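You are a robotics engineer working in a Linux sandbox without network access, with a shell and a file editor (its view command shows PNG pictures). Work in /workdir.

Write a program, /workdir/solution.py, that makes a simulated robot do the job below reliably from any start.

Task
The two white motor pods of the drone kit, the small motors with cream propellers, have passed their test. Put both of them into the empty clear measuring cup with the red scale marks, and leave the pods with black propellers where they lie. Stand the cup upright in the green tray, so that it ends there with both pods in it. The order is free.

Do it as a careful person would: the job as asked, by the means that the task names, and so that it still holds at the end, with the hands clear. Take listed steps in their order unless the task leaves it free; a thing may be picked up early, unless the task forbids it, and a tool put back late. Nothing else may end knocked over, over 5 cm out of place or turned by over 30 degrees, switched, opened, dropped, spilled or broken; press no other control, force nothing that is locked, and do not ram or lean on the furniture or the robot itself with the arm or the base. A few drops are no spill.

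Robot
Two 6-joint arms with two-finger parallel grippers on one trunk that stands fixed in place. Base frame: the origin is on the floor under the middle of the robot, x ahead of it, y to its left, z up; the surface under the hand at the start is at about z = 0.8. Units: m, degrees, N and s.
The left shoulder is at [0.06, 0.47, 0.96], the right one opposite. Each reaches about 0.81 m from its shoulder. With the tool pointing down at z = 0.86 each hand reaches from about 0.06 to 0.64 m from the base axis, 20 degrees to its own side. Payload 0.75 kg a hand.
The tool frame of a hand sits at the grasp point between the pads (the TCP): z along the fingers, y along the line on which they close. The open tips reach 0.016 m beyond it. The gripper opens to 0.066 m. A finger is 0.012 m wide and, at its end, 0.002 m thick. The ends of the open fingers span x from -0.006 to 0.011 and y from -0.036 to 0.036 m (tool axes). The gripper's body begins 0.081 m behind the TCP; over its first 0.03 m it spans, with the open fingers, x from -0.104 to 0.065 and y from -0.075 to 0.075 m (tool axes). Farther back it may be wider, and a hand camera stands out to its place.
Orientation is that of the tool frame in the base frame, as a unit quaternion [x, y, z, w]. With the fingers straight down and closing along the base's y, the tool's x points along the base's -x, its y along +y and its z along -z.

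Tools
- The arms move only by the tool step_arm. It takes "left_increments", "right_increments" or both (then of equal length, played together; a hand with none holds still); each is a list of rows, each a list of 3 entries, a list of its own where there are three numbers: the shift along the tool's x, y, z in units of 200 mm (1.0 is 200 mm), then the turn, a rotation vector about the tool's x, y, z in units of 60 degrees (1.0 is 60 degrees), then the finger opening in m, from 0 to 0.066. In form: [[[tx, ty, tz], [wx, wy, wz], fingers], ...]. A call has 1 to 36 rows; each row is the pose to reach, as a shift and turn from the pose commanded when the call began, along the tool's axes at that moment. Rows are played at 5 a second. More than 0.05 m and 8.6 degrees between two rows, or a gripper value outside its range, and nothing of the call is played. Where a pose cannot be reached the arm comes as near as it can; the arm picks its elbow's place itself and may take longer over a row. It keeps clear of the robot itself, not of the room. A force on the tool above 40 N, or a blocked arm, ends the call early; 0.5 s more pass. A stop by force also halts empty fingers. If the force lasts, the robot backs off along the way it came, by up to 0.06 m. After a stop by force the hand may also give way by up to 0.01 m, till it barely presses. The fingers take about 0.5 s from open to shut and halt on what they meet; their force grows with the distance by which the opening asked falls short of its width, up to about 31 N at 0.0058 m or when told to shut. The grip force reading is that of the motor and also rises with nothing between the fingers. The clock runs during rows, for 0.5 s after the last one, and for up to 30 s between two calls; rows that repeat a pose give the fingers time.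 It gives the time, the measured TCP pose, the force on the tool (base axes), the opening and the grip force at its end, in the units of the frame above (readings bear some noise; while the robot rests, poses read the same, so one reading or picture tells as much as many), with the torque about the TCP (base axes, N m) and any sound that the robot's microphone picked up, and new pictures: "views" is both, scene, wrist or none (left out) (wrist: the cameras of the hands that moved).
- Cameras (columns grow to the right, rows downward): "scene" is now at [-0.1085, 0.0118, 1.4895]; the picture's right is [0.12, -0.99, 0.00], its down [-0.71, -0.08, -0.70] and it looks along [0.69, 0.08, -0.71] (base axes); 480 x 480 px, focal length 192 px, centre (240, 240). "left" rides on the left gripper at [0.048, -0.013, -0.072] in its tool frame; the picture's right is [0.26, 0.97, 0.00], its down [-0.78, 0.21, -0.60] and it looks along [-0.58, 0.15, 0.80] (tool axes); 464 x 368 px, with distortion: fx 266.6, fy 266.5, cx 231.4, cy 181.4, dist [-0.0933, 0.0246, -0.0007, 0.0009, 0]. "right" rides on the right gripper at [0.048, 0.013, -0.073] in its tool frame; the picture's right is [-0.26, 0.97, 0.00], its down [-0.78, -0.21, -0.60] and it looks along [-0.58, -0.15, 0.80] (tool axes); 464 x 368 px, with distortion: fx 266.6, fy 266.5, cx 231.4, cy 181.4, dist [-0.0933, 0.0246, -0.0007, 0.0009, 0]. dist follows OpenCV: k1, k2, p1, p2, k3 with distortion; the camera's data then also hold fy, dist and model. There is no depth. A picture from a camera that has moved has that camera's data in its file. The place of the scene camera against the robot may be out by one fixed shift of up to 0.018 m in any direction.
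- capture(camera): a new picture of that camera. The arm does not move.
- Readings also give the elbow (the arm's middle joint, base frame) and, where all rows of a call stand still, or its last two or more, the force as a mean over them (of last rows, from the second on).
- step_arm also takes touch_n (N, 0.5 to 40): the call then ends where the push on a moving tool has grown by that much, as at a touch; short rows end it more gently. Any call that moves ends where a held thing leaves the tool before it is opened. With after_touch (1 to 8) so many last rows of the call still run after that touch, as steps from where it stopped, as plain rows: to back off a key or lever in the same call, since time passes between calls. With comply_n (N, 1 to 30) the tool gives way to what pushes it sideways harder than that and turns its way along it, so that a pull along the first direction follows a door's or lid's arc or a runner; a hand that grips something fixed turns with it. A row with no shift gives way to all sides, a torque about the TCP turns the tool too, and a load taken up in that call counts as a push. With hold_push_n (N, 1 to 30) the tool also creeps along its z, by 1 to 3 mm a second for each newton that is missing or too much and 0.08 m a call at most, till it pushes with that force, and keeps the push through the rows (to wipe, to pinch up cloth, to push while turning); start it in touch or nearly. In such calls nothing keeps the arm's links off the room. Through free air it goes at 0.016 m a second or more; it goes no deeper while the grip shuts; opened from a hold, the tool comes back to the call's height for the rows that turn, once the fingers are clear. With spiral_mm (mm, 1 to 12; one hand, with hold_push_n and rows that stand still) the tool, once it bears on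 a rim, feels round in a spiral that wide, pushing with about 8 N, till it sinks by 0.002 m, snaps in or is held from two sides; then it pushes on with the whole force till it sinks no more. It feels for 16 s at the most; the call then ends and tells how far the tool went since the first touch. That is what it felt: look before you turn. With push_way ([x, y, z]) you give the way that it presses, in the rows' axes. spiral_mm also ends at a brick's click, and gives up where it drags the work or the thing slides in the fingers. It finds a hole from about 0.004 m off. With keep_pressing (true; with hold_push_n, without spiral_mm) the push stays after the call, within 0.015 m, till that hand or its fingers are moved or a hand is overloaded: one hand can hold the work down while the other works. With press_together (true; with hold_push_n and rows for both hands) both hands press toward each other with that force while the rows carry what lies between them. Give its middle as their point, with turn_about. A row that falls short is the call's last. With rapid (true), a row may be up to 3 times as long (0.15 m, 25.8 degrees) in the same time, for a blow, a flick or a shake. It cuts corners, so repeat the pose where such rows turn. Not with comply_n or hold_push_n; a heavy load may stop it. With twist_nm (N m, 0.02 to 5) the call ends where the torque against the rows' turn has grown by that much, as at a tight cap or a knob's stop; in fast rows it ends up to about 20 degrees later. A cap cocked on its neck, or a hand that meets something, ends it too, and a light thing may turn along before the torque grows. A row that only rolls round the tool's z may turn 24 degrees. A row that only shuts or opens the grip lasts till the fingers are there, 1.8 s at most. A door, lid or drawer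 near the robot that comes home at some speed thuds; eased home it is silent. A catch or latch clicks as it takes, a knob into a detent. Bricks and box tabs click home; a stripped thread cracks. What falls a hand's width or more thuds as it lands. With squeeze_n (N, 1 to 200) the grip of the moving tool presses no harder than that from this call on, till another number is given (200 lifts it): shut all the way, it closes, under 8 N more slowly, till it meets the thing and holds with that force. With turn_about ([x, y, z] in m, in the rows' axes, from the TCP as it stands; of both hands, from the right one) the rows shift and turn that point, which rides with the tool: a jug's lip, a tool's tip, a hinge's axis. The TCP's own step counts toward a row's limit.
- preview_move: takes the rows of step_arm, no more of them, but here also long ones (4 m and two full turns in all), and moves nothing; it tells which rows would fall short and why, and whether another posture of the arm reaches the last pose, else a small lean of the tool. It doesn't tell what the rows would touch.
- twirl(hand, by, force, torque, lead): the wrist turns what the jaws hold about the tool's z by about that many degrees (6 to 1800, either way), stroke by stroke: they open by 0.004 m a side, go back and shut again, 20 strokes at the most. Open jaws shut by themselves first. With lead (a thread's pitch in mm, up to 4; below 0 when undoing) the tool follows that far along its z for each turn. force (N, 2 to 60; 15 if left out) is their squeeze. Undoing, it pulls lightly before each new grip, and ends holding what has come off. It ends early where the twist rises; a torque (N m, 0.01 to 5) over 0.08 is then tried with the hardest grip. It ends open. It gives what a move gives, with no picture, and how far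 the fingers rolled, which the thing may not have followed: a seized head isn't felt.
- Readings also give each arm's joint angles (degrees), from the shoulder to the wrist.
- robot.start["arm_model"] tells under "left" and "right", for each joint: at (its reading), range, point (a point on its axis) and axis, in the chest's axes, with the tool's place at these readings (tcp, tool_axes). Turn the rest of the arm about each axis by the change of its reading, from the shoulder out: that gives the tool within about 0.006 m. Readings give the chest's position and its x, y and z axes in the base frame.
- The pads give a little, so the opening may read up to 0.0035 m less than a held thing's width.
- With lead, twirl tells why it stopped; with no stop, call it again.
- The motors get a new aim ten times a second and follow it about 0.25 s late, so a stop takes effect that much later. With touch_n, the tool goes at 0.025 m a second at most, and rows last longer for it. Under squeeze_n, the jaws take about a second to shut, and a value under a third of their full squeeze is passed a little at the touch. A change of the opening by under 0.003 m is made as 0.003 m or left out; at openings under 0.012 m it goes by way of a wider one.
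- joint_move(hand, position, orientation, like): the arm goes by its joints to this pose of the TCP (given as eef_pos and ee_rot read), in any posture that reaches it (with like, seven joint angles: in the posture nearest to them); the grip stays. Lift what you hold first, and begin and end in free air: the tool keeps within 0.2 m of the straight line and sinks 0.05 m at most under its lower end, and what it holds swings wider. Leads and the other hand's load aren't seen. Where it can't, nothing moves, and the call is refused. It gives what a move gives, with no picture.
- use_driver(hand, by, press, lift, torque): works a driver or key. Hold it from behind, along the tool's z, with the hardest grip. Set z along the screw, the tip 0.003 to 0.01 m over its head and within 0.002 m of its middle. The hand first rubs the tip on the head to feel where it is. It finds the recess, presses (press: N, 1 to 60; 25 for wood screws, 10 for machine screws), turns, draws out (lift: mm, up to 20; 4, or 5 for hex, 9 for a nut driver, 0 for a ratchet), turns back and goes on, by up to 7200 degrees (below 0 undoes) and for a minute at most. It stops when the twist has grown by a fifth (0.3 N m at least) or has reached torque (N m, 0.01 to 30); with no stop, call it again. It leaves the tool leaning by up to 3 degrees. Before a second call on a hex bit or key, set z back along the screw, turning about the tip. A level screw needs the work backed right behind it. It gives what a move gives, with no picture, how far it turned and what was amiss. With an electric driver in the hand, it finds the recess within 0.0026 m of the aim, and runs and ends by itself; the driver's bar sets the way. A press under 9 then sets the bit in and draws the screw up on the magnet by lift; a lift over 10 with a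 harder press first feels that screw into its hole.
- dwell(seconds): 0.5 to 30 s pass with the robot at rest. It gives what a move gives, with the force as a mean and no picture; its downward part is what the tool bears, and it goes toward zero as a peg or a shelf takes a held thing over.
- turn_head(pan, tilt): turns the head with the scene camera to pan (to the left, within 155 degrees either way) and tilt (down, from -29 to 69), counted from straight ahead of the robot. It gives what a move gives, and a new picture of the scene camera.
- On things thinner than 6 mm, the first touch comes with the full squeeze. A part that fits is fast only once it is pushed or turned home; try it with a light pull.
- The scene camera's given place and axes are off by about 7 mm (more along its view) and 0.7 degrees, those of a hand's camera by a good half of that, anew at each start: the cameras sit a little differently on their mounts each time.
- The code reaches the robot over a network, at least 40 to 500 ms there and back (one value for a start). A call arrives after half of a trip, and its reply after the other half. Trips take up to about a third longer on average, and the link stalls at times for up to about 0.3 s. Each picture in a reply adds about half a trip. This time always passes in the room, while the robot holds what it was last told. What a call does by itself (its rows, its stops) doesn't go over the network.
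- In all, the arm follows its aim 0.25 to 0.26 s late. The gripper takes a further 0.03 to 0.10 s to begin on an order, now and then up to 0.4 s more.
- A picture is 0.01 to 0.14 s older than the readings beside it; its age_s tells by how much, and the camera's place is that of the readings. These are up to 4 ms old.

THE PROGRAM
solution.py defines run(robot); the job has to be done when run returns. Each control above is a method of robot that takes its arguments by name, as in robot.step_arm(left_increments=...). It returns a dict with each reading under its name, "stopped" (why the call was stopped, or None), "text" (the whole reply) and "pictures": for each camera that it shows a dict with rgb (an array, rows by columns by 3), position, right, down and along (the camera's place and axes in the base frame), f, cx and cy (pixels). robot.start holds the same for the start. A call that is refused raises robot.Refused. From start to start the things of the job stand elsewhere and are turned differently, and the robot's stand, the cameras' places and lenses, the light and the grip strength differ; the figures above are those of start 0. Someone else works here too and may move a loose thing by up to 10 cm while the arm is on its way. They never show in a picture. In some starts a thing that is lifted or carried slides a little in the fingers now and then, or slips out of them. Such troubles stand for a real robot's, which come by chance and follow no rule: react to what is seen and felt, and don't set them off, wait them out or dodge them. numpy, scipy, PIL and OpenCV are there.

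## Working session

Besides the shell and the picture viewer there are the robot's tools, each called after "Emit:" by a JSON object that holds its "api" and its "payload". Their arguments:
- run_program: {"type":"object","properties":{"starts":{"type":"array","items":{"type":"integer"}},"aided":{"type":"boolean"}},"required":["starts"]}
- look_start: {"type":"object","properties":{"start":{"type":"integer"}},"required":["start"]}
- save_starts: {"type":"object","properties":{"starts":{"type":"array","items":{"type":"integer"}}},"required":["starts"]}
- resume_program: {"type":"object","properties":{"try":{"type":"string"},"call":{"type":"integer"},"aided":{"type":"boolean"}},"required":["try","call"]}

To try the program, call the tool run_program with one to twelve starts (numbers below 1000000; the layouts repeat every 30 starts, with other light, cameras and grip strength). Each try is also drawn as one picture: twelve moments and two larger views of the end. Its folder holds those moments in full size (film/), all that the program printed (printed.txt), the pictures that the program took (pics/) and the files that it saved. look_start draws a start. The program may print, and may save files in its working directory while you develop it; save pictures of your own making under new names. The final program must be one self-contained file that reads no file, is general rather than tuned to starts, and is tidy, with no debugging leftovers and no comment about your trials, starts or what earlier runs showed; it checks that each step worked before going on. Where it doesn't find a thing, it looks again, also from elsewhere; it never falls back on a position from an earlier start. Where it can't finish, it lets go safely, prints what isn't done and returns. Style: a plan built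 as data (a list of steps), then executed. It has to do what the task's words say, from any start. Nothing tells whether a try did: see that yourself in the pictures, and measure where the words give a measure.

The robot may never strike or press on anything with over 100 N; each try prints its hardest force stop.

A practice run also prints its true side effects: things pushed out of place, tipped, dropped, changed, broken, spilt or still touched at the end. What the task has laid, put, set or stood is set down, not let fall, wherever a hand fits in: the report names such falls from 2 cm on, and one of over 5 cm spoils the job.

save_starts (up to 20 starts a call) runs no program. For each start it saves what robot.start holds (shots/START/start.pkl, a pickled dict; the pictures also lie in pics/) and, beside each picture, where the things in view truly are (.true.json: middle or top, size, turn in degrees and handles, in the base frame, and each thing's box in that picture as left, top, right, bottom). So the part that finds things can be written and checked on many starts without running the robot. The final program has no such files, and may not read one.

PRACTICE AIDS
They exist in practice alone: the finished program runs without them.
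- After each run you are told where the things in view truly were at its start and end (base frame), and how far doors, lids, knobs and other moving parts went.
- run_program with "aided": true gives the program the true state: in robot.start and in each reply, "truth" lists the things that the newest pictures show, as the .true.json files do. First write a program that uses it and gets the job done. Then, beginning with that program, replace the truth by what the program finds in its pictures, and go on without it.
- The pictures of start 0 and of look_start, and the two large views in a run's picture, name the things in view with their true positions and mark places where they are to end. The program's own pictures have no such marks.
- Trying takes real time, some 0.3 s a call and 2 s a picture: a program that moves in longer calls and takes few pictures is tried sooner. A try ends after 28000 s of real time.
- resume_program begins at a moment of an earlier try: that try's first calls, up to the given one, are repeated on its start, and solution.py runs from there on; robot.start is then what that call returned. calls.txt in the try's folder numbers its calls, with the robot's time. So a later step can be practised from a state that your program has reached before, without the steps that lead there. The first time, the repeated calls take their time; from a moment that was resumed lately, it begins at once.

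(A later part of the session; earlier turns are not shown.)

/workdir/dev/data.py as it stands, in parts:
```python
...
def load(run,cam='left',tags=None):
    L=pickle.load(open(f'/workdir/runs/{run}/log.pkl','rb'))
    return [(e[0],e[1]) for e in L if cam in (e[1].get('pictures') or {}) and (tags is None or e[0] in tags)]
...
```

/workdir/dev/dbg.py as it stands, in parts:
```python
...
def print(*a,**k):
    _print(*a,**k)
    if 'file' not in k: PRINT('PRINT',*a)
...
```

```bash
cd /workdir; cat src/h_job.py
```

```text
# ---------------------------------------------------------------- the job

SURVEY = np.array([[20, 12, 85, 0, 53, -150], [35, -10, 110, 0, 70, -50], [50, -15, 118, 0, 65, 60],
                   [60, -18, 119, 0, 48, 150], [55, -3, 104, 0, 49, 150], [75, 19, 79, 0, 42, 150],
                   [62, 19, 79, 0, 42, 150], [48, 19, 79, 0, 42, 150], [32, 19, 79, 0, 42, 150]], float)
CLEAR_CUP, LEAST_CUP, LEAST_EXPECTED_CUP, LEAST_TRAY = 0.5, 0.34, 0.25, 0.55
LEAST_PINCH, LEAST_CUP_GRIP = 0.001, 0.04
IN_PASSING, AT_A_GLANCE = 1, 2


def note(*values):
    pass


def spot_under(pod):
    return np.r_[pod.at(POD_MIDDLE)[:2], TABLE + 0.02]


class Job:
    """What is known of the bench, and the actions that the plan is made of. None stands for: to be looked at."""

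    def __init__(self, robot):
        self.arm, self.other_arm = Arm(robot, "left"), Arm(robot, "right")
        self.setbacks, self.overview, self.surveys, self.overview_searched = 0, None, 0, False
        self.cup, self.cup_hint, self.cup_doubt, self.cup_misses = None, None, 0, 0
        self.tray, self.tray_hint, self.tray_doubt = None, None, False
        self.loose, self.contents, self.unseen, self.pod_hints = [], [], [], []
        self.held, self.poised, self.taken_at = None, False, None
        self.carry, self.cup_width = None, None
        self.withdrawn = False

    # What holds at present

    def arm_suits(self):
        return self.setbacks < 2

    def arm_aside(self):
        return self.other_arm.q[0] < 8

    def surveyed(self):
        return self.overview is not None

    def cup_known(self):
        return self.cup is not None

    def pods_known(self):
        return sum(pod.white for pod in self.loose + self.contents) + (self.held is not None) >= 2

    def is_in(self, pod):
        middles = pod.at(np.array([POD_MIDDLE, POD_BALANCE])) - self.cup.place
        return middles[:, 2].max() < CUP_HEIGHT - 0.002 and np.hypot(*middles[:, :2].T).max() < CUP_FOOT

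    def loaded(self, count):
        return sum(pod.white and self.is_in(pod) for pod in self.contents) >= count

    def picked(self, count):
        return self.held is not None or self.loaded(count)

    def brought(self, count):
        return self.poised or self.loaded(count)

    def tray_known(self):
        return self.tray is not None

    def cup_stood(self):
        """A cup that is moved out of the tray while a pod is on its way gets that pod first."""
        return self.tray.spare(self.cup.place) > -0.003 or self.held is not None

    def cup_taken(self):
        return self.carry is not None or self.cup_stood()

    # Looking

    def visit(self, postures):
        """A picture from each of these postures."""
        views = []
        for q in postures:
            self.arm.travel(q)
            views.append(self.arm.hide_load(self.arm.look(learn=True)))
        self.arm.eye.calibrate()
        return views

    def get_clear(self):
        self.arm.rise()
        if self.held is None:
            self.arm.opening = WIDE_OPEN

    def look_around(self, target, distance, slant, count):
        self.get_clear()
        return self.visit(self.arm.tour(target, distance, slant, count))

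    def change_hands(self):
        """Leave the rest to the other arm, whose camera has to see everything for itself."""
        self.withdraw()
        self.arm, self.other_arm, self.setbacks, self.withdrawn = self.other_arm, self.arm, 0, False
        self.overview = self.cup = self.tray = None
        self.pod_hints, self.loose = self.pod_hints + [spot_under(pod) for pod in self.loose if pod.white], []

    def make_room(self):
        self.other_arm.travel(np.r_[5.0, self.other_arm.q[1:]])

    def survey(self):
        self.get_clear()
        postures = SURVEY + (0, -9, 6)[self.surveys % 3] * np.eye(6)[0]
        self.overview = self.visit(postures[:4]) + self.visit(postures[4:])
        self.surveys, self.overview_searched = self.surveys + 1, False

    def near_bench(self, ahead):
        """The middle of the working arm's part of the bench, this far ahead."""
        return np.array([ahead, -0.1 * MIRROR[self.arm.side]])

    def floor_at(self, place):
        return TABLE + TRAY_FLOOR * (self.tray_hint is not None and self.tray_hint.spare(place) > -0.01)

    def shift_cup(self, place):
        """Take the cup, and the pods with it, to be at this place now."""
        for pod in self.contents + self.unseen:
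            pod.place = pod.place + place - self.cup_hint
        if self.cup_hint is not None and np.linalg.norm(place - self.cup_hint) > 0.004:
            self.cup_doubt, self.tray = 0, None
        self.cup_hint = place

    def inspect_cup(self):
        if self.cup_hint is None or self.cup_misses:
            sighted = locate_cup(self.overview, self.near_bench(0.4), 0.32)
            if self.cup_hint is None or sighted.score > CLEAR_CUP:
                self.shift_cup(sighted.place)
        near, floor = self.cup_hint, self.floor_at(self.cup_hint)
        distance, slant = ((0.2, 45), (0.16, 55), (0.24, 35))[self.cup_misses % 3]
        views = self.look_around(near + 0.05 * UP, distance, slant, 5)
        cup, lately = locate_cup(views, near, 0.13, floor), locate_cup(views[-2:], near, 0.13, floor)
        note("cup", cup.place, cup.score, "lately", lately.place, lately.score)
        if lately.score > CLEAR_CUP and np.linalg.norm(lately.place - cup.place) > 0.004:
            cup, views = lately, None
        elif cup.score < CLEAR_CUP and self.contents + self.unseen:
            cup = self.cup_by_contents(views, near, floor) or cup
        if cup.score < (LEAST_CUP if np.linalg.norm(cup.place - near) > 0.006 else LEAST_EXPECTED_CUP):
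            self.cup_misses, self.overview = self.cup_misses + 1, None
            raise Trouble("the cup is not to be seen")
        self.cup_misses = 0
        self.shift_cup(cup.place)
        if views is None or np.linalg.norm(cup.place - near) > 0.04:
            raise Trouble("the cup has been moved")
        if self.contents + self.unseen:
            self.find_contents(views, cup)
        self.cup = cup

    def cup_by_contents(self, views, near, floor):
        """Against some backgrounds the cup hardly shows, but the pods that it holds aloft do."""
        expected = self.contents + self.unseen
        pods = recognise_pods(views, expected)
        if pods:
            shifts = [min((pod.place - other.place for other in expected), key=np.linalg.norm) for pod in pods]
            cup = locate_cup(views, near + np.mean(shifts, 0), 0.003, floor)
        else:
            pods = detect_pods(views, near, 0.12, (0.05, 0.13), [], len(expected))
            middles = [pod.at(POD_MIDDLE) for pod in pods if pod.at(POD_MIDDLE)[2] > TABLE + 0.045]
            cup = locate_cup(views, np.mean(middles, 0), 0.012, floor) if middles else None
        note("cup by pods", cup and cup.place, cup and cup.score, pods)
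        return cup and Cup(cup.place, CLEAR_CUP)

    def find_contents(self, views, cup):
        expected = self.contents + self.unseen
        for distance in (0.16, 0.2, None):
            found = pods_in_cup(views, cup, expected)
            note("contents", found)
            if len(found) == len(expected) or distance is None:
                break
            views = views + self.look_around(cup.place + 0.075 * UP, distance, 55, 4)
        expected.sort(key=lambda pod: min((np.linalg.norm(pod.place - other.place) for other in found), default=0))
        self.contents, self.unseen = found, expected[len(found):]
        if self.unseen:
            self.pod_hints.append(np.r_[cup.place[:2], TABLE + 0.02])

    def find_pods(self):
        if not self.pod_hints and self.overview_searched:
            self.overview, self.cup, self.setbacks = None, None, self.setbacks + 1
            raise Trouble("a white pod is not to be seen")
        if not self.pod_hints:
            self.pod_hints = likely_pod_spots(self.overview, self.near_bench(0.5), 0.36)[:3]
            self.overview_searched = True
        spot, views = self.pod_hints.pop(0), []
        for distance in (0.21, 0.26):
            views += self.look_around(spot, distance, 50, 6)
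            away = [pod for pod in self.loose if np.abs(pod.at(POD_MIDDLE) - spot)[:2].max() > 0.1]
            found = recognise_pods(views, [pod for pod in self.loose if pod not in away])
            found += detect_pods(views, spot, 0.12, ON_THE_BENCH, self.contents + found)
            note("pods at", spot, found)
            self.loose = found + [pod for pod in away if not any(pod.overlaps(other) for other in found)]
            if self.pods_known():
                self.pod_hints, self.unseen = [], []
                return

    def find_tray(self):
        near = self.tray_hint or locate_tray(self.overview, np.array([0.4, 0.0]), 0.32)
        tray = locate_tray(self.look_around(near.place + 0.05 * UP, 0.24, 40, 3), near.place, 0.13)
        note("tray", tray.place, tray.yaw, tray.score)
        if tray.score < LEAST_TRAY:
            self.tray_hint = self.overview = None
            raise Trouble("the green tray is not to be seen")
        self.tray_doubt &= bool(np.linalg.norm(tray.place - near.place) < 0.008)
        self.tray = self.tray_hint = tray

    def confirm_cup(self, view, care):
        """Check that the cup stands where it stood. A doubt calls for a better look, which settles its like."""
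        evidence = self.cup.shows(self.arm.hide_load(view).hide(balls_of(self.contents)))
        note("confirm", evidence, care)
        if evidence < 0.66 and care > self.cup_doubt:
            self.cup, self.cup_doubt = self.cup if care == IN_PASSING else None, care
            raise Trouble("the cup may have been moved")

    def glance_at_cup(self, bound_for):
        """Look at the cup from near the posture that the arm is bound for, without holding a pod high over it."""
        self.get_clear()
        q, _, strain = self.arm.outlooks(self.cup.place + 0.04 * UP, 0.19, 50)
        if self.held is not None:
            places, axes = self.arm.eye.tool_pose(q)
            aside = np.linalg.norm((places + axes @ self.held.at(POD_BALANCE) - self.cup.place)[:, :2], axis=1)
            strain = strain + 15 * np.maximum(0.07 - aside, 0)
        self.arm.travel(q[np.argmin(strain + 0.01 * np.abs(q - bound_for).max(1))], 0.025)
        return self.arm.look()

    # The pods

    def obstacles(self, apart=()):
        things = self.loose + self.contents + [self.cup, self.tray_hint]
        return balls_of(thing for thing in things if thing is not None and thing not in apart)

    def lose_track(self, pod):
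        """Forget where a pod lies, so that it is looked for again."""
        if pod in self.contents:
            self.cup = None
        else:
            self.loose.remove(pod)
            self.pod_hints = [spot_under(pod)]

    def pick_pod(self):
        """Take a pod that has not gone right into the cup, else the nearest white one that can be taken."""
        if all(self.is_in(pod) for pod in self.contents):
            pods = sorted((pod for pod in self.loose if pod.white), key=lambda pod: pod.place[0])
        else:
            pods = [max(self.contents, key=lambda pod: pod.at(POD_MIDDLE)[2])]
        for planner, action in ((plan_pinch, self.pinch_pod), (plan_turn_over, self.turn_pod_over)):
            for least_gap in (0.0005, -0.003):
                for pod in pods:
                    if poses := planner(self.arm, pod, self.obstacles([pod]), least_gap):
                        return action(pod, poses)
            self.setbacks += 1
        self.lose_track(pods[0])
        raise Trouble("no way to take hold of a pod")

    def take_pod(self, pod, pose, opening, squeeze, widths):
        """Shut the fingers on a pod and check that they hold it; gives the pod in the tool frame."""
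        arm, (place, axes) = self.arm, pose
        ready = place - STAND_OFF * axes[:, 2]
        arm.rise()
        arm.opening = opening
        arm.travel(arm.eye.joints_for(ready + 0.06 * UP, axes))
        arm.slide((ready, axes))
        arm.settle((ready, axes), 0.0025)
        view, tips = arm.look(), place + TIP * axes[:, 2]
        again = pod.copy().fit([view], (3, 2, 1), pod.keep_near(0.002))
        shift = np.cross(again.at((tips - pod.place) @ pod.axes) - tips, unit(tips - view.place))
        note("ready", again, "shift", np.linalg.norm(shift), again.shows([view], *again.parts()))
        if again.score < 0.12 or np.linalg.norm(shift) > 0.005:
            self.lose_track(pod)
            raise Trouble("a pod has been moved")
        arm.slide((place - 0.008 * axes[:, 2], axes), 0.005)
        arm.slide(pose, 0.004)
        arm.settle(pose)
        arm.grip(0.0, 8, squeeze_n=squeeze)
        note("shut", arm.width)
        if not widths[0] < arm.width < widths[1]:
            arm.let_go(opening)
            arm.slide((ready, axes), 0.005)
            self.lose_track(pod)
            raise Trouble("the fingers missed a pod")
        (self.contents if pod in self.contents else self.loose).remove(pod)
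        self.taken_at = arm.pose
        return pod.carried(undone(arm.pose))

    def lift_pod(self, pod):
        place, axes = self.taken_at
        self.arm.load = pod.balls()
        self.arm.slide((place + 0.045 * plan_lift(pod.carried(self.taken_at), self.obstacles()), axes), 0.005)
        self.arm.rise()

    def pinch_pod(self, pod, pose):
        pod = self.take_pod(pod, pose, PINCH_OPENING, 200, (0.0012, 0.006))
        self.held, self.arm.least_width, self.setbacks = Pinched(pod), LEAST_PINCH, 0
        self.lift_pod(pod)
        self.follow_held(self.arm.look())

    def turn_pod_over(self, pod, poses):
        pod = self.take_pod(pod, poses[0], BODY_OPENING, 12, (0.005, 0.014))
        self.lift_pod(pod)
        self.lay_pod_down(pod, poses[1], BODY_OPENING)

    def follow_held(self, view):
        """See how the pod now sits in the fingers, and tell how far it has slid."""
        before = self.held.copy()
        self.held.follow(self.arm.eye.from_tool(view))
        self.arm.load = self.held.balls()
        note("held", self.held.carried(self.arm.pose), "was", before.carried(self.arm.pose), self.held.score, self.arm.width)
        return np.linalg.norm(self.arm.load - before.balls(), axis=1).max()

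    def held_shows(self):
        """Whether the latest look found the pod in the fingers; if they read shut, it has to show twice as well."""
        return self.held.score > LEAST_HELD * (1 if self.arm.width > LEAST_PINCH else 2)

    def release_planner(self):
        return Release(self.arm, self.held, self.cup, self.contents, self.obstacles([self.cup] + self.contents))

    def above_cup(self, place, axes):
        """The pose straight above this one at which the held pod clears the cup and what is in it."""
        top = balls_of([self.cup] + self.contents)[:, 2].max() - TABLE
        return place + (top + 0.012 - self.arm.load_height(place, axes)) * UP, axes

    def bring_pod(self):
        place, axes = self.release_planner().anywhere()
        view = self.glance_at_cup(self.arm.eye.joints_for(*self.above_cup(place, axes)))
        slid = self.follow_held(view)
        if not self.held_shows():
            raise Slipped("the pod does not show in the fingers")
        self.confirm_cup(view, AT_A_GLANCE)
        if slid > 0.003:
            place, axes = self.release_planner().anywhere()
        place, axes = self.above_cup(place, axes)
        self.arm.travel(self.arm.eye.joints_for(place + 0.02 * UP, axes), 0.025)
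        self.arm.slide((place, axes))
        self.poised = True

    def check_pod_and_cup(self):
        view = self.arm.look()
        slid = self.follow_held(view)
        self.confirm_cup(view, IN_PASSING)
        return slid

    def put_pod(self):
        arm, self.poised = self.arm, False
        self.check_pod_and_cup()
        place, axes = self.release_planner().near(arm.pose[1], 4)
        arm.slide(self.above_cup(place, axes))
        arm.settle(self.above_cup(place, axes), 0.0025)
        for above in (0.03, 0.012):
            arm.slide((place + above * UP, axes), 0.005)
        if self.check_pod_and_cup() > 0.003:
            arm.slide(self.above_cup(place, axes))
            self.poised = True
            raise Trouble("the pod has slid in the fingers")
        arm.slide((place + 0.001 * UP, axes), 0.003)
        arm.settle((place + 0.001 * UP, axes), tries=3)
        note("release", self.held.carried(arm.pose))
        self.contents.append(self.held.carried(arm.pose))
        self.held, self.cup, self.cup_doubt = None, None, 0
        self.leave_pod((place, axes), RELEASE_OPENING)

    def leave_pod(self, pose, opening):
        self.arm.let_go(opening)
        self.arm.slide((pose[0] - 0.025 * pose[1][:, 2], pose[1]), 0.004)
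        self.arm.slide((pose[0] - 0.04 * pose[1][:, 2] + 0.07 * UP, pose[1]), 0.015)

    def expect_below(self, pod):
        """This pod (in the tool frame) leaves the fingers: look for it on the bench, and in the cup if that is near."""
        pod, self.held = pod.carried(self.arm.pose), None
        self.pod_hints = [spot_under(pod)]
        if np.linalg.norm((pod.at(POD_MIDDLE) - self.cup_hint)[:2]) < 0.08:
            self.unseen, self.cup = self.unseen + [pod], None

    def lay_pod_down(self, pod, pose, opening):
        self.arm.least_width = None
        self.arm.rise()
        self.arm.travel(self.arm.eye.joints_for(pose[0] + 0.07 * UP, pose[1]), 0.025)
        self.arm.slide(pose, 0.005)
        self.expect_below(pod)
        self.leave_pod(pose, opening)

    def put_pod_back(self):
        self.lay_pod_down(self.held, (self.taken_at[0] + 0.012 * UP, self.taken_at[1]), RELEASE_OPENING)

    # The cup

    def take_cup(self):
        arm = self.arm
        goal, obstacles = self.tray.place + TRAY_FLOOR * UP, self.obstacles([self.cup] + self.contents)
        (place, axes), end = plan_carry(arm, self.cup, goal, self.contents, obstacles, self.tray.balls())
        ready = place - 0.06 * axes[:, 2]
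        self.confirm_cup(self.glance_at_cup(self.arm.eye.joints_for(ready + 0.07 * UP, axes)), AT_A_GLANCE)
        arm.travel(self.arm.eye.joints_for(ready + 0.07 * UP, axes))
        arm.slide((ready, axes))
        arm.settle((ready, axes), 0.0025)
        self.confirm_cup(arm.look(), IN_PASSING)
        arm.slide((place - 0.02 * axes[:, 2], axes), 0.006)
        arm.slide((place, axes), 0.005)
        arm.settle((place, axes))
        arm.grip(0.0, 9, squeeze_n=25)
        note("shut on cup", arm.width, arm.squeeze)
        if not 0.046 < arm.width < 0.06:
            self.cup = None
            self.leave_cup()
            raise Trouble("the fingers missed the cup")
        arm.least_width, self.cup_width, self.carry, self.taken_at = LEAST_CUP_GRIP, arm.width, end, (place, axes)

    def carried_pods(self, pose):
        """The pods in the held cup when the tool has this pose."""
        return [pod.carried(undone(self.taken_at)).carried(pose) for pod in self.contents]

    def expect_cup_at(self, pose):
        """The held cup leaves the fingers with the tool at this pose: have it and the tray looked at again."""
        self.contents = self.carried_pods(pose)
        self.cup_hint = pose[0] + pose[1] @ ((self.cup.place - self.taken_at[0]) @ self.taken_at[1])
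        self.cup, self.cup_doubt, self.tray, self.carry = None, 0, None, None

    def leave_cup(self):
        place, axes = self.arm.pose
        self.arm.let_go(WIDE_OPEN)
        self.arm.slide((place - 0.06 * axes[:, 2], axes), 0.006)
        self.arm.rise()

    def cup_sunk(self):
        """How far the held cup has slid down, going by how far its taper has pushed the fingers apart."""
        return max(self.arm.width - self.cup_width, 0.0) / 2 * CUP_HEIGHT / (CUP_RIM - CUP_FOOT)

    def carry_cup_over(self, pose):
        """Carry the cup at a height that clears the tray's wall, and check that height shortly before the end."""
        arm, height = self.arm, self.taken_at[0][2] + CUP_LIFT
        way = np.linalg.norm((pose[0] - arm.pose[0])[:2])
        for place, axes in zip(*between(arm.pose, pose, [1 - 0.11 / way, 1.0] if way > 0.15 else [1.0])):
            for _ in range(3):
                if arm.pose[0][2] < height + self.cup_sunk() - 0.006:
                    arm.slide((np.r_[arm.pose[0][:2], height + self.cup_sunk()], arm.pose[1]), 0.006)
            over = np.r_[place[:2], height + self.cup_sunk()], axes
            arm.slide(over, 0.012)
        arm.settle(over, 0.003, 2)

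    def lower_cup(self, pose):
        """Bring the cup down to where it stands with the tool at this pose; tell how far it has stayed above that."""
        for above, step in ((0.008, 0.005), (-0.001, 0.003)):
            self.arm.slide((pose[0] + (above + self.cup_sunk()) * UP, pose[1]), step, free=False)
        note("lowered", self.arm.pose[0][2] - pose[0][2], "sunk", self.cup_sunk())
        return self.arm.pose[0][2] - pose[0][2] - self.cup_sunk()

    def release_cup(self, pose):
        self.expect_cup_at(pose)
        self.leave_cup()

    def stand_cup_in_tray(self):
        self.carry_cup_over(self.carry)
        evidence = self.tray.shows(self.arm.look().hide(balls_of(self.carried_pods(self.arm.pose))))
        note("tray below", evidence)
        if evidence < 0.55 and not self.tray_doubt:
            self.tray_doubt = True
            self.put_back()
            raise Trouble("the tray may have been moved")
        if self.lower_cup(self.carry) > 0.6 * TRAY_HEIGHT:
            self.put_back()
            raise Trouble("the cup has not come down to the tray's floor")
        self.release_cup(self.carry)

    # Ending, and mishaps

    def withdraw(self):
        self.arm.rise()
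        self.arm.travel(SURVEY[0] * [1, 1, 1, 1, 1, 0])
        self.withdrawn = True

    def put_back(self):
        """Set down whatever the hand holds where it was taken."""
        if self.carry is not None:
            self.carry_cup_over(self.taken_at)
            self.lower_cup(self.taken_at)
            self.release_cup(self.taken_at)
        elif self.held is not None:
            self.put_pod_back()

    def recover(self):
        """Take stock when the load may have slipped out. A pod can hang on although the fingers read shut."""
        arm, (place, axes) = self.arm, self.arm.pose
        if self.carry is not None:
            self.release_cup((np.r_[place[:2], self.taken_at[0][2]], axes))
        elif self.held is not None:
            self.follow_held(arm.look())
            if not self.held_shows() and arm.width > LEAST_PINCH:
                self.put_pod_back()
            elif not self.held_shows():
                self.expect_below(self.held)
                arm.let_go(RELEASE_OPENING)

    def attempt(self, purpose, action):
        """Do an action; if it fails, say why and leave things so that the plan can go on."""
        try:
            action(self)
        except self.arm.robot.Refused as refusal:
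            print(f"Trying to {purpose}: a move was refused ({refusal}).")
            self.arm.adrift = True
        except (ArithmeticError, LookupError, ValueError, cv2.error) as error:
            print(f"Trying to {purpose}: what was seen could not be worked out ({error!r}).")
        except Trouble as trouble:
            print(f"Trying to {purpose}: {trouble}.")
            if isinstance(trouble, Slipped):
                self.attempt("take stock", Job.recover)


# Each step: what it is for, how to tell that this holds, what to do otherwise, and how often that may be tried.
PLAN = [
    ("choose an arm that can reach the pods", Job.arm_suits, Job.change_hands, 3),
    ("move the idle arm aside", Job.arm_aside, Job.make_room, 8),
    ("look over the bench", Job.surveyed, Job.survey, 10),
    ("find the cup and see what is in it", Job.cup_known, Job.inspect_cup, 40),
    ("find the green tray", Job.tray_known, Job.find_tray, 14),
    ("take hold of the cup", Job.cup_taken, Job.take_cup, 12),
    ("stand the cup in the tray", Job.cup_stood, Job.stand_cup_in_tray, 8),
    ("find both white pods", Job.pods_known, Job.find_pods, 16),
    ("pick up a white pod", lambda job: job.picked(1), Job.pick_pod, 10),
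    ("bring it over the cup", lambda job: job.brought(1), Job.bring_pod, 20),
    ("put it into the cup", lambda job: job.loaded(1), Job.put_pod, 20),
    ("pick up the other white pod", lambda job: job.picked(2), Job.pick_pod, 12),
    ("bring that one over the cup", lambda job: job.brought(2), Job.bring_pod, 24),
    ("put it into the cup as well", lambda job: job.loaded(2), Job.put_pod, 24),
    ("take the hand away", lambda job: job.withdrawn, Job.withdraw, 3),
]


def run(robot):
    """Do the first step of the plan whose result does not hold, again and again, till all of them hold."""
    job, tries = Job(robot), [0] * len(PLAN)
    while (number := next((n for n, step in enumerate(PLAN) if not step[1](job)), None)) is not None:
        purpose, _, action, most = PLAN[number]
        if tries[number] == most:
            job.attempt("put down what is held", Job.put_back)
            job.attempt("take the hand away", Job.withdraw)
            print(f"Not done: could not {purpose}, nor do the steps after that.")
            return
        tries[number] += 1
        note("STEP", purpose)
        job.attempt(purpose, action)
    print("Both white pods are in the cup, and the cup stands in the tray.")
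```

```bash
cd /workdir; sed -n 24,50p runs/051_start438/calls.txt | tr '\n' ';'; python - <<'E'
import cv2, numpy as np, json, glob
fs=[f for f in sorted(glob.glob('runs/051_start438/pics/*_left.png')) if 37<=int(f.split('/')[-1][:3])<=73]
ims=[]
for f in fs:
    im=cv2.imread(f); im=(255*(im/255.)**0.75).astype(np.uint8)
    j=json.load(open(f.replace('.png','.json')))
    print(f[-12:], np.round(j['position'],3), np.round(j['along'],2))
    cv2.putText(im,f.split('/')[-1][:3],(5,20),0,0.7,(0,255,255),2); ims.append(im)
while len(ims)%4: ims.append(np.zeros_like(ims[0]))
cv2.imwrite('/tmp/s.png',np.vstack([np.hstack(ims[i:i+4]) for i in range(0,len(ims),4)]))
E
```

```text
24 50.5 s capture;25 54.1 s step_arm;26 54.3 s capture;27 58.5 s step_arm;28 58.7 s capture;29 63.1 s step_arm;30 63.3 s capture;31 67.8 s step_arm;32 68.0 s capture;33 76.3 s step_arm;34 76.5 s capture;35 81.5 s step_arm;36 81.7 s capture;37 87.3 s step_arm;38 91.8 s step_arm;39 92.0 s capture;40 97.5 s step_arm;41 97.7 s capture;42 102.7 s step_arm;43 105.4 s step_arm;44 105.6 s capture;45 109.0 s step_arm;46 113.2 s step_arm;47 113.4 s capture;48 117.3 s step_arm;49 117.5 s capture;50 121.1 s step_arm;037_left.png [0.283 0.092 1.017] [ 0.59  0.32 -0.74]
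039_left.png [0.306 0.24  1.015] [ 0.49 -0.48 -0.73]
042_left.png [0.454 0.261 1.016] [-0.31 -0.6  -0.74]
045_left.png [0.325 0.14  1.039] [-0.14 -0.7  -0.7 ]
048_left.png [0.158 0.067 1.036] [ 0.63 -0.35 -0.7 ]
052_left.png [ 0.296 -0.024  1.098] [-0.04  0.1  -0.99]
055_left.png [0.257 0.079 1.019] [ 0.56  0.39 -0.73]
059_left.png [0.255 0.165 0.863] [ 0.98 -0.02  0.18]
063_left.png [0.258 0.08  1.024] [ 0.56  0.39 -0.73]
066_left.png [0.395 0.144 1.059] [-0.07  0.08 -0.99]
068_left.png [0.386 0.037 1.023] [ 0.01  0.62 -0.79]
071_left.png [0.281 0.092 1.018] [ 0.59  0.31 -0.74]
073_left.png [0.306 0.24  1.015] [ 0.48 -0.47 -0.74]
```

View /tmp/s.png

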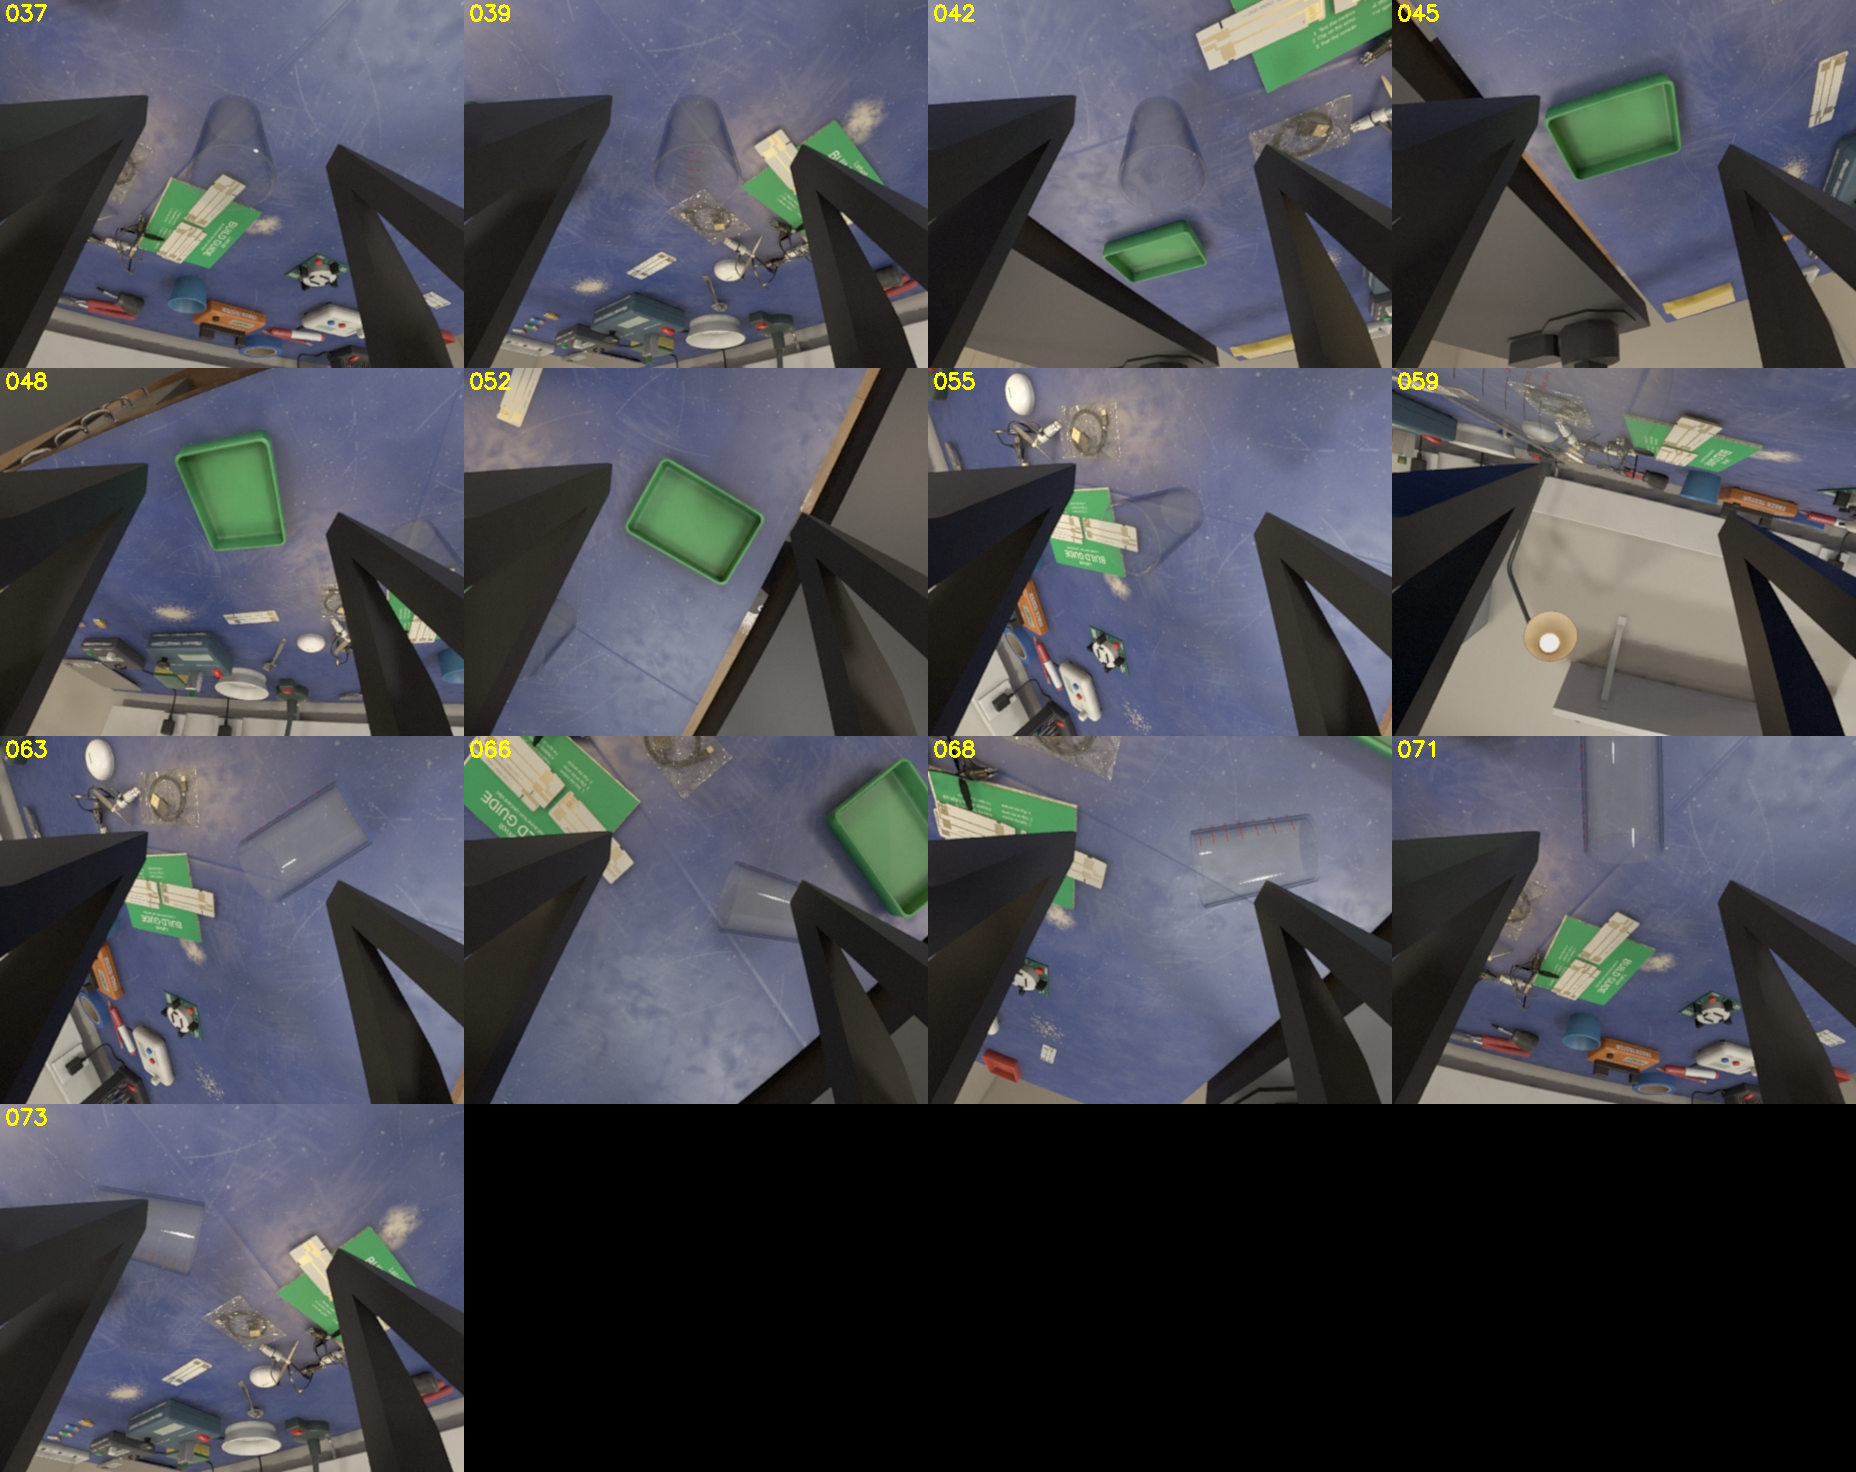

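```bash
cd /workdir; cat src/c_arms.py src/c_hand.py; cat dev/dbg.py; dev/mk.sh dbg.py
```

```text
# ---------------------------------------------------------------- arms

CRUISE = 0.135


def joint_play(q):
    """How far each soft joint rests from its aim after moving up (first row) or down (second row)."""
    upper, fore = np.sin(np.radians([q[1] + 11.2, q[1] + q[2]]))
    return np.array([[-0.17, -1.1 + 0.4 * upper + 1.25 * fore, -0.15, -0.2, -0.25, -0.29],
                     [0.17, -0.1 + 1.55 * upper + 1.85 * fore, 1.0, 0.15, 0.3, 0.25]])


def between(start, end, shares):
    """Poses on the straight way from one pose to another."""
    shares = np.asarray(shares, float)[:, None]
    return start[0] + shares * (end[0] - start[0]), spin(shares * spin_of(end[1] @ start[1].T)) @ start[1]


class Arm:
    """One arm with its gripper and camera; poses are true poses as far as the camera has learned them."""

    def __init__(self, robot, side):
        self.robot, self.side, self.eye = robot, side, Eye(side, robot.start)
        self.take(robot.start)
        self.aim, self.opening = None, min(self.width, WIDE_OPEN)
        self.way, self.learned = np.zeros(6, int), np.zeros((2, 6))
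        self.load, self.least_width = np.zeros((0, 4)), None
        self.barred, self.adrift = [], False

    def take(self, reply):
        axes = Rotation.from_quat(reply[self.side + "_ee_rot"]).as_matrix()
        self.q = inverse(self.side, np.array(reply[self.side + "_eef_pos"]), axes)
        self.width, self.squeeze = reply[self.side + "_grip_width"], reply[self.side + "_finger_force"]
        self.stopped, self.fell_short = reply.get("stopped"), "out of reach" in reply.get("text", "")

    @property
    def pose(self):
        return self.eye.tool_pose(self.q)

    def anchor(self):
        """Command the present posture outright, so that later rows start from a known aim."""
        aim = self.q - joint_play(self.q).mean(0)
        place, axes = forward(self.side, aim)
        self.take(self.robot.joint_move(hand=self.side, position=place.tolist(), like=np.insert(aim, 2, 0).tolist(),
                                        orientation=Rotation.from_matrix(axes).as_quat().tolist()))
        self.aim, self.adrift = aim, False

    def send(self, aims, **options):
        """Play joint aims as rows of step_arm; False if a call was stopped or fell short."""
        dense = [self.aim]
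        for aim in aims:
            a, b = forward(self.side, dense[-1]), forward(self.side, aim)
            parts = int(max(np.linalg.norm(b[0] - a[0]) / 0.04, angle_between(a[1], b[1]) / 7.0)) + 1
            dense.extend(np.linspace(dense[-1], aim, parts + 1)[1:])
        for first in range(0, len(dense) - 1, 22):
            places, axes = forward(self.side, np.array(dense[first:first + 23]))
            shifts = (places[1:] - places[0]) @ axes[0] / 0.2
            turns = np.degrees(spin_of(axes[0].T @ axes[1:])) / 60
            rows = [[s.tolist(), t.tolist(), float(self.opening)] for s, t in zip(shifts, turns)]
            self.take(self.robot.step_arm(**{self.side + "_increments": rows}, **options))
            self.aim = dense[first + len(rows)]
            if self.stopped:
                self.aim, self.adrift = self.q, True
            elif self.fell_short:
                self.aim, self.adrift = self.q - joint_play(self.q).mean(0), True
                self.barred.append(self.q)
            if self.least_width is not None and self.width < self.least_width:
                self.least_width = None
                raise Slipped("the fingers have closed further")
            if self.stopped or self.fell_short:
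                return False
        return True

    def follow(self, path, free=True, **options):
        """Move through joint readings, aiming past the play of each joint."""
        if self.aim is None:
            self.anchor()
        aims, at, aim, moved = [], self.q, self.aim, np.zeros(6, bool)
        for q in path:
            moves = np.abs(q - at) > 0.05
            self.way = np.where(moves, q < at, self.way).astype(int)
            past = (joint_play(q) + self.learned)[self.way, np.arange(6)]
            if not aims:
                aims.append(np.where(moves, at - past, aim))
            at, aim, moved = np.where(moves, q, at), np.where(moves, q - past, aim), moved | moves
            aims.append(aim)
        if not self.send(aims + [aim] * 2, **options):
            return False
        if free:
            self.learned[self.way, np.arange(6)] += np.where(moved, 0.8 * (self.q - at), 0.0)
            self.learned = np.clip(self.learned, -0.7, 0.7)
        return True

    def persist(self, q, way, **options):
        """Follow way() to q. Friction alone can stop a stretched arm, so go on after a stop while there is headway."""
        nearest, stalls = np.inf, 0
        while not self.follow(way(), **options):
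            left = np.abs(q - self.q).max()
            stalls, nearest = stalls + (left > nearest - 1.0), min(left, nearest)
            if stalls > 2:
                raise Trouble("the arm is held back")

    def ease(self, places, axes, least_elbow=JOINT_LOW[2]):
        """Degrees of room that the joints have at these tool poses; a stretched elbow counts as short of room."""
        q = self.eye.joints_for(places, axes)
        room = np.minimum(joint_room(q), 0.5 * (q[..., 2] - least_elbow))
        for posture in self.barred:
            room = np.minimum(room, np.abs(q - posture).max(-1) - 6)
        return np.where(clear_of_robot(self.side, *forward(self.side, q)), room, -90)

    def load_height(self, places, axes):
        return (axes[..., 2, :] @ self.load[:, :3].T - self.load[:, 3]).min(-1, initial=0.0) + places[..., 2] - TABLE

    def height(self, places, axes):
        """Height over the table of the lowest point of the hand and its load."""
        return np.min([*hand_heights(places, axes, self.opening), self.load_height(places, axes)], 0)

    def travel(self, q, step=0.04):
        """Swing to these joint readings, rising midway as far as needed to keep hand and load above everything."""
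        def way():
            places, _ = forward(self.side, np.linspace(self.q, q, 9))
            length = np.linalg.norm(np.diff(places, axis=0), axis=1).sum()
            shares = np.linspace(0, 1, int(max(length / step, np.abs(q - self.q).max() / (170 * step))) + 2)
            for rise in range(0, 30, 2):
                path = self.q + shares[:, None] * (q - self.q) - rise * np.sin(np.pi * shares)[:, None] * np.eye(6)[1]
                low = self.height(*self.eye.tool_pose(path))
                need = np.minimum(low[0] + 0.4 * length * shares, low[-1] + 0.4 * length * (1 - shares))
                if (low > np.minimum(need, CRUISE) - 0.003).all():
                    break
            return path[1:]
        if self.adrift:
            self.anchor()
        self.persist(q, way)

    def slide(self, pose, step=0.01, **options):
        """Go to a pose in a straight line."""
        def way():
            here = self.pose
            rows = int(max(np.linalg.norm(pose[0] - here[0]) / step,
                           angle_between(pose[1], here[1]) / (300 * step))) + 1
            return self.eye.joints_for(*between(here, pose, np.arange(1, rows + 1) / rows))
        self.persist(self.eye.joints_for(*pose), way, **options)

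    def rise(self, height=CRUISE - 0.03):
        """Lift the hand straight up till it and its load are this high over the table."""
        place, axes = self.pose
        if self.height(place, axes) < height - 0.005:
            self.slide((place + (height - self.height(place, axes)) * UP, axes), 0.015)

    def settle(self, pose, within=0.0017, tries=6):
        """Take out what the soft joints have left of a move. Small moves scatter too, so each try asks less."""
        for slack in 0.0003 * np.arange(tries):
            here = self.pose
            off = np.linalg.norm(pose[0] - here[0])
            if off < within + slack and angle_between(pose[1], here[1]) < 1.5:
                return
            self.slide(pose)
            if off > 0.008 and np.linalg.norm(self.pose[0] - here[0]) < 0.002:
                break  # Something is in the way.
        self.adrift |= bool(np.linalg.norm(pose[0] - self.pose[0]) > 0.004)

    def grip(self, opening, rows=4, **options):
        self.opening = float(np.clip(opening, 0.0, WIDE_OPEN))
        if self.aim is None:
            self.anchor()
        return self.send([self.aim] * rows, **options)

    def let_go(self, opening):
        self.load, self.least_width = np.zeros((0, 4)), None
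        self.grip(opening, 5)

    def look(self, learn=False):
        picture = self.robot.capture(camera=self.side)["pictures"][self.side]
        return self.eye.add(picture, self.width, learn and not len(self.load))

    def hide_load(self, view):
        """Mark what the load covers in the latest view."""
        place, axes = self.pose
        return view.hide(np.c_[place + self.load[:, :3] @ axes.T, self.load[:, 3]])

    def outlooks(self, target, distance, slant):
        """Postures that show a place past the fingers and their load, each with its line of sight and drawback."""
        side, tilt, roll, farther = every(np.arange(-60, 61, 20), np.arange(0, 73, 6), np.arange(-165, 166, 15),
                                          [0, 0.04, 0.08])
        axes = tool_axes(bearing(self.side, target) + side, tilt, roll)
        offset, mount = self.eye.mount()
        beside = -np.sign(((self.load[:, :3] - offset) @ mount)[:, 0].sum())
        sight = axes @ mount @ unit([0.45 * beside, -0.35 if beside else -0.1, 1.0])
        places = target - (distance + farther)[:, None] * sight - axes @ offset
        q, lean = self.eye.joints_for(places, axes), np.degrees(np.arccos(-sight[:, 2]))
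        fine = (self.ease(places, axes) > 8) & (self.height(places, axes) > target[2] - TABLE + 0.075)
        fine &= (lean < 64) & (np.abs(q[:, 3]) < 75) & (q[:, 2] > 40)
        if not fine.any():
            raise Trouble("a place cannot be looked at")
        strain = 0.0006 * np.abs(q[:, 3]) + 0.02 * np.maximum(50 - q[:, 2], 0) + 0.022 * np.maximum(lean - slant, 0)
        return q[fine], sight[fine], (strain + 5 * farther)[fine]

    def tour(self, target, distance, slant, count):
        """Some of the outlooks, with lines of sight as different as the arm allows, in a handy order."""
        q, sight, strain = self.outlooks(target, distance, slant)
        chosen, apart = [], -sight[:, 2]
        while len(chosen) < count:
            chosen.append(np.argmax(apart - strain))
            apart = np.linalg.norm(sight[:, None] - sight[chosen], axis=-1).min(1)
            apart = np.where(apart < 0.1, apart - 1, apart)
        tour = sorted(q[chosen], key=lambda posture: posture[5])
        return tour[::-1] if abs(tour[-1][5] - self.q[5]) < abs(tour[0][5] - self.q[5]) else tour


# Lower and upper corners, in the tool frame, of the gripper's slide, camera, motor and wrist.
HAND_BOXES = np.array([[[-0.028, -0.077, -0.115], [0.028, 0.077, -0.08]],
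                       [[0.02, -0.036, -0.115], [0.068, 0.036, -0.064]],
                       [[-0.105, -0.036, -0.14], [0.0, 0.036, -0.08]],
                       [[-0.04, -0.04, -0.25], [0.04, 0.04, -0.11]]])
STAND_EDGE = np.array([0.16, 0.795])


def box_distance(gaps):
    return np.linalg.norm(np.maximum(gaps, 0), axis=-1) + np.minimum(gaps.max(-1), 0)


def hand_clearance(local, opening):
    """Rough distance from the gripper of points given in the tool frame (below zero: inside)."""
    x, y, back = local[..., 0], np.abs(local[..., 1]) - opening / 2, TIP - local[..., 2]
    half, inner, outer = (np.interp(back, FINGER[:, 0], FINGER[:, n]) for n in (1, 2, 3))
    gap = box_distance(np.stack([np.maximum(-back, back - 0.1), 0.94 * (np.abs(x) - half),
                                 np.maximum(inner - y, 0.92 * (y - outer))], -1))
    for low, high in HAND_BOXES:
        gap = np.minimum(gap, box_distance(np.maximum(low - local, local - high)))
    return gap


def hand_heights(place, axes, opening):
    """Height over the table of the lowest point of the fingers, and of the rest of the hand."""
    rise = axes[..., 2, :]
    fingers = (rise @ finger_corners(opening).reshape(-1, 3).T).min(-1)
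    body = (rise[..., None, None, :] * HAND_BOXES).min(-2).sum(-1).min(-1)
    return place[..., 2] + fingers - TABLE, place[..., 2] + body - TABLE


def clear_of_robot(side, place, axes):
    """Whether the hand keeps off the plate that the arms stand on, and off its own arm's foot."""
    corners = np.concatenate([np.transpose(every(*box.T)) for box in HAND_BOXES]
                             + [finger_corners(WIDE_OPEN).reshape(-1, 3)])
    points = place[..., None, :] + corners @ flipped(axes)
    off_foot = np.linalg.norm((points - SHOULDER[side])[..., :2], axis=-1) > 0.15
    return ((box_distance(points[..., ::2] - STAND_EDGE) > 0.045) & off_foot).all(-1)
import time,traceback
_run=run; STATE={}
def _fmt(v):
    if isinstance(v,Pod):
        j=STATE['job']; c=j.cup_hint if j.cup_hint is not None else np.zeros(3)
        s='<%s hub %s z %s b %.0f s %.2f'%('W' if v.white else 'b',v.place.round(4),v.axes[:,2].round(2),v.blade,v.score)
        if np.linalg.norm((v.place-c)[:2])<.06: s+=' mid %s com %s up %s'%(((v.at(POD_MIDDLE)-c)*1000).round(),((v.at(POD_BALANCE)-c)*1000).round(),v.axes[2].round(2))
        return s+'>'
    if isinstance(v,list): return ''.join('\n      '+_fmt(x) for x in v) if v and isinstance(v[0],Pod) else str([_fmt(x) for x in v])
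    if isinstance(v,float): return '%.4g'%v
    return str(v)
NOTES=[]
def _plain(v): return [_plain(x) for x in v] if isinstance(v,list) else dict(v.__dict__) if isinstance(v,(Pod,Cup,Tray)) else v
def note(*values):
    NOTES.append((STATE['spy'].n,_plain(list(values))))
    spy=STATE['spy']; PRINT(spy.n,'t%.0f'%spy.last['t'],*[_fmt(v) for v in values])
    if values[0] in ('release','contents','shut','shut on cup'):
        c=next((t for t in spy.truth if t['name']=='measuring cup'),None)
        if c: PRINT('      TRUE cup',c['centre'],c.get('tilt'),[((np.array(t['centre'])-c['centre']+[0,0,.04])*1000).round().tolist() for t in spy.truth if 'white clock' in t['name']])
    if values[0] in ('release','held','ready') and spy.truth:
        j=STATE['job']; c=next((t for t in spy.truth if t['name']=='measuring cup'),None); pod=values[1]
        P=[t for t in spy.truth if t['name']=='propeller']
        if c and P and j.cup is not None:
            off=j.cup.place+[0,0,.04]-c['centre']; p=min(P,key=lambda t:np.linalg.norm(t['centre']+off-pod.place)); T=j.arm.pose[1]
            PRINT('      hub err(tool)',((p['centre']+off-pod.place)@T*1000).round(1),'axis err',np.degrees(np.cross(pod.axes[:,2],unit(p['axis']))@T).round(1),'q',j.arm.q.round())
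_init=Job.__init__
def _spy_init(self,robot): STATE['job']=self; _init(self,robot)
Job.__init__=_spy_init
_print=print
def print(*a,**k):
    _print(*a,**k)
    if 'file' not in k: PRINT('PRINT',*a)
_add=Eye.add
def _spy_add(self,*a,**k):
    v=_add(self,*a,**k); v.call=STATE['spy'].n; v.truth=STATE['spy'].truth; return v
Eye.add=_spy_add
def run(robot):
    spy=STATE['spy']=Spy(robot); pickle.dump(dict(robot.start),open('start.pkl','wb')); t=time.process_time()
    try: _run(spy)
    except Exception: PRINT(traceback.format_exc()); _print('CRASH')
    finally:
        PRINT('end',spy.n,spy.last['t'],'cpu',time.process_time()-t,STATE['job'].arm.eye.errors); save(); e=STATE['job'].arm.eye
        pickle.dump(dict(errors=e.errors,poses={v.call:(v.place,v.axes) for v in e.views},notes=NOTES),open('eye.pkl','wb'))
_settle=Arm.settle
def _spy_settle(self,pose,*a,**k):
    n=STATE['spy'].n; e0=np.linalg.norm(pose[0]-self.pose[0]); _settle(self,pose,*a,**k)
    PRINT('   settle',a,k,'%.1f'%(e0*1000),'calls',STATE['spy'].n-n,'left',((self.pose[0]-pose[0])@pose[1]*1000).round(1))
Arm.settle=_spy_settle
```

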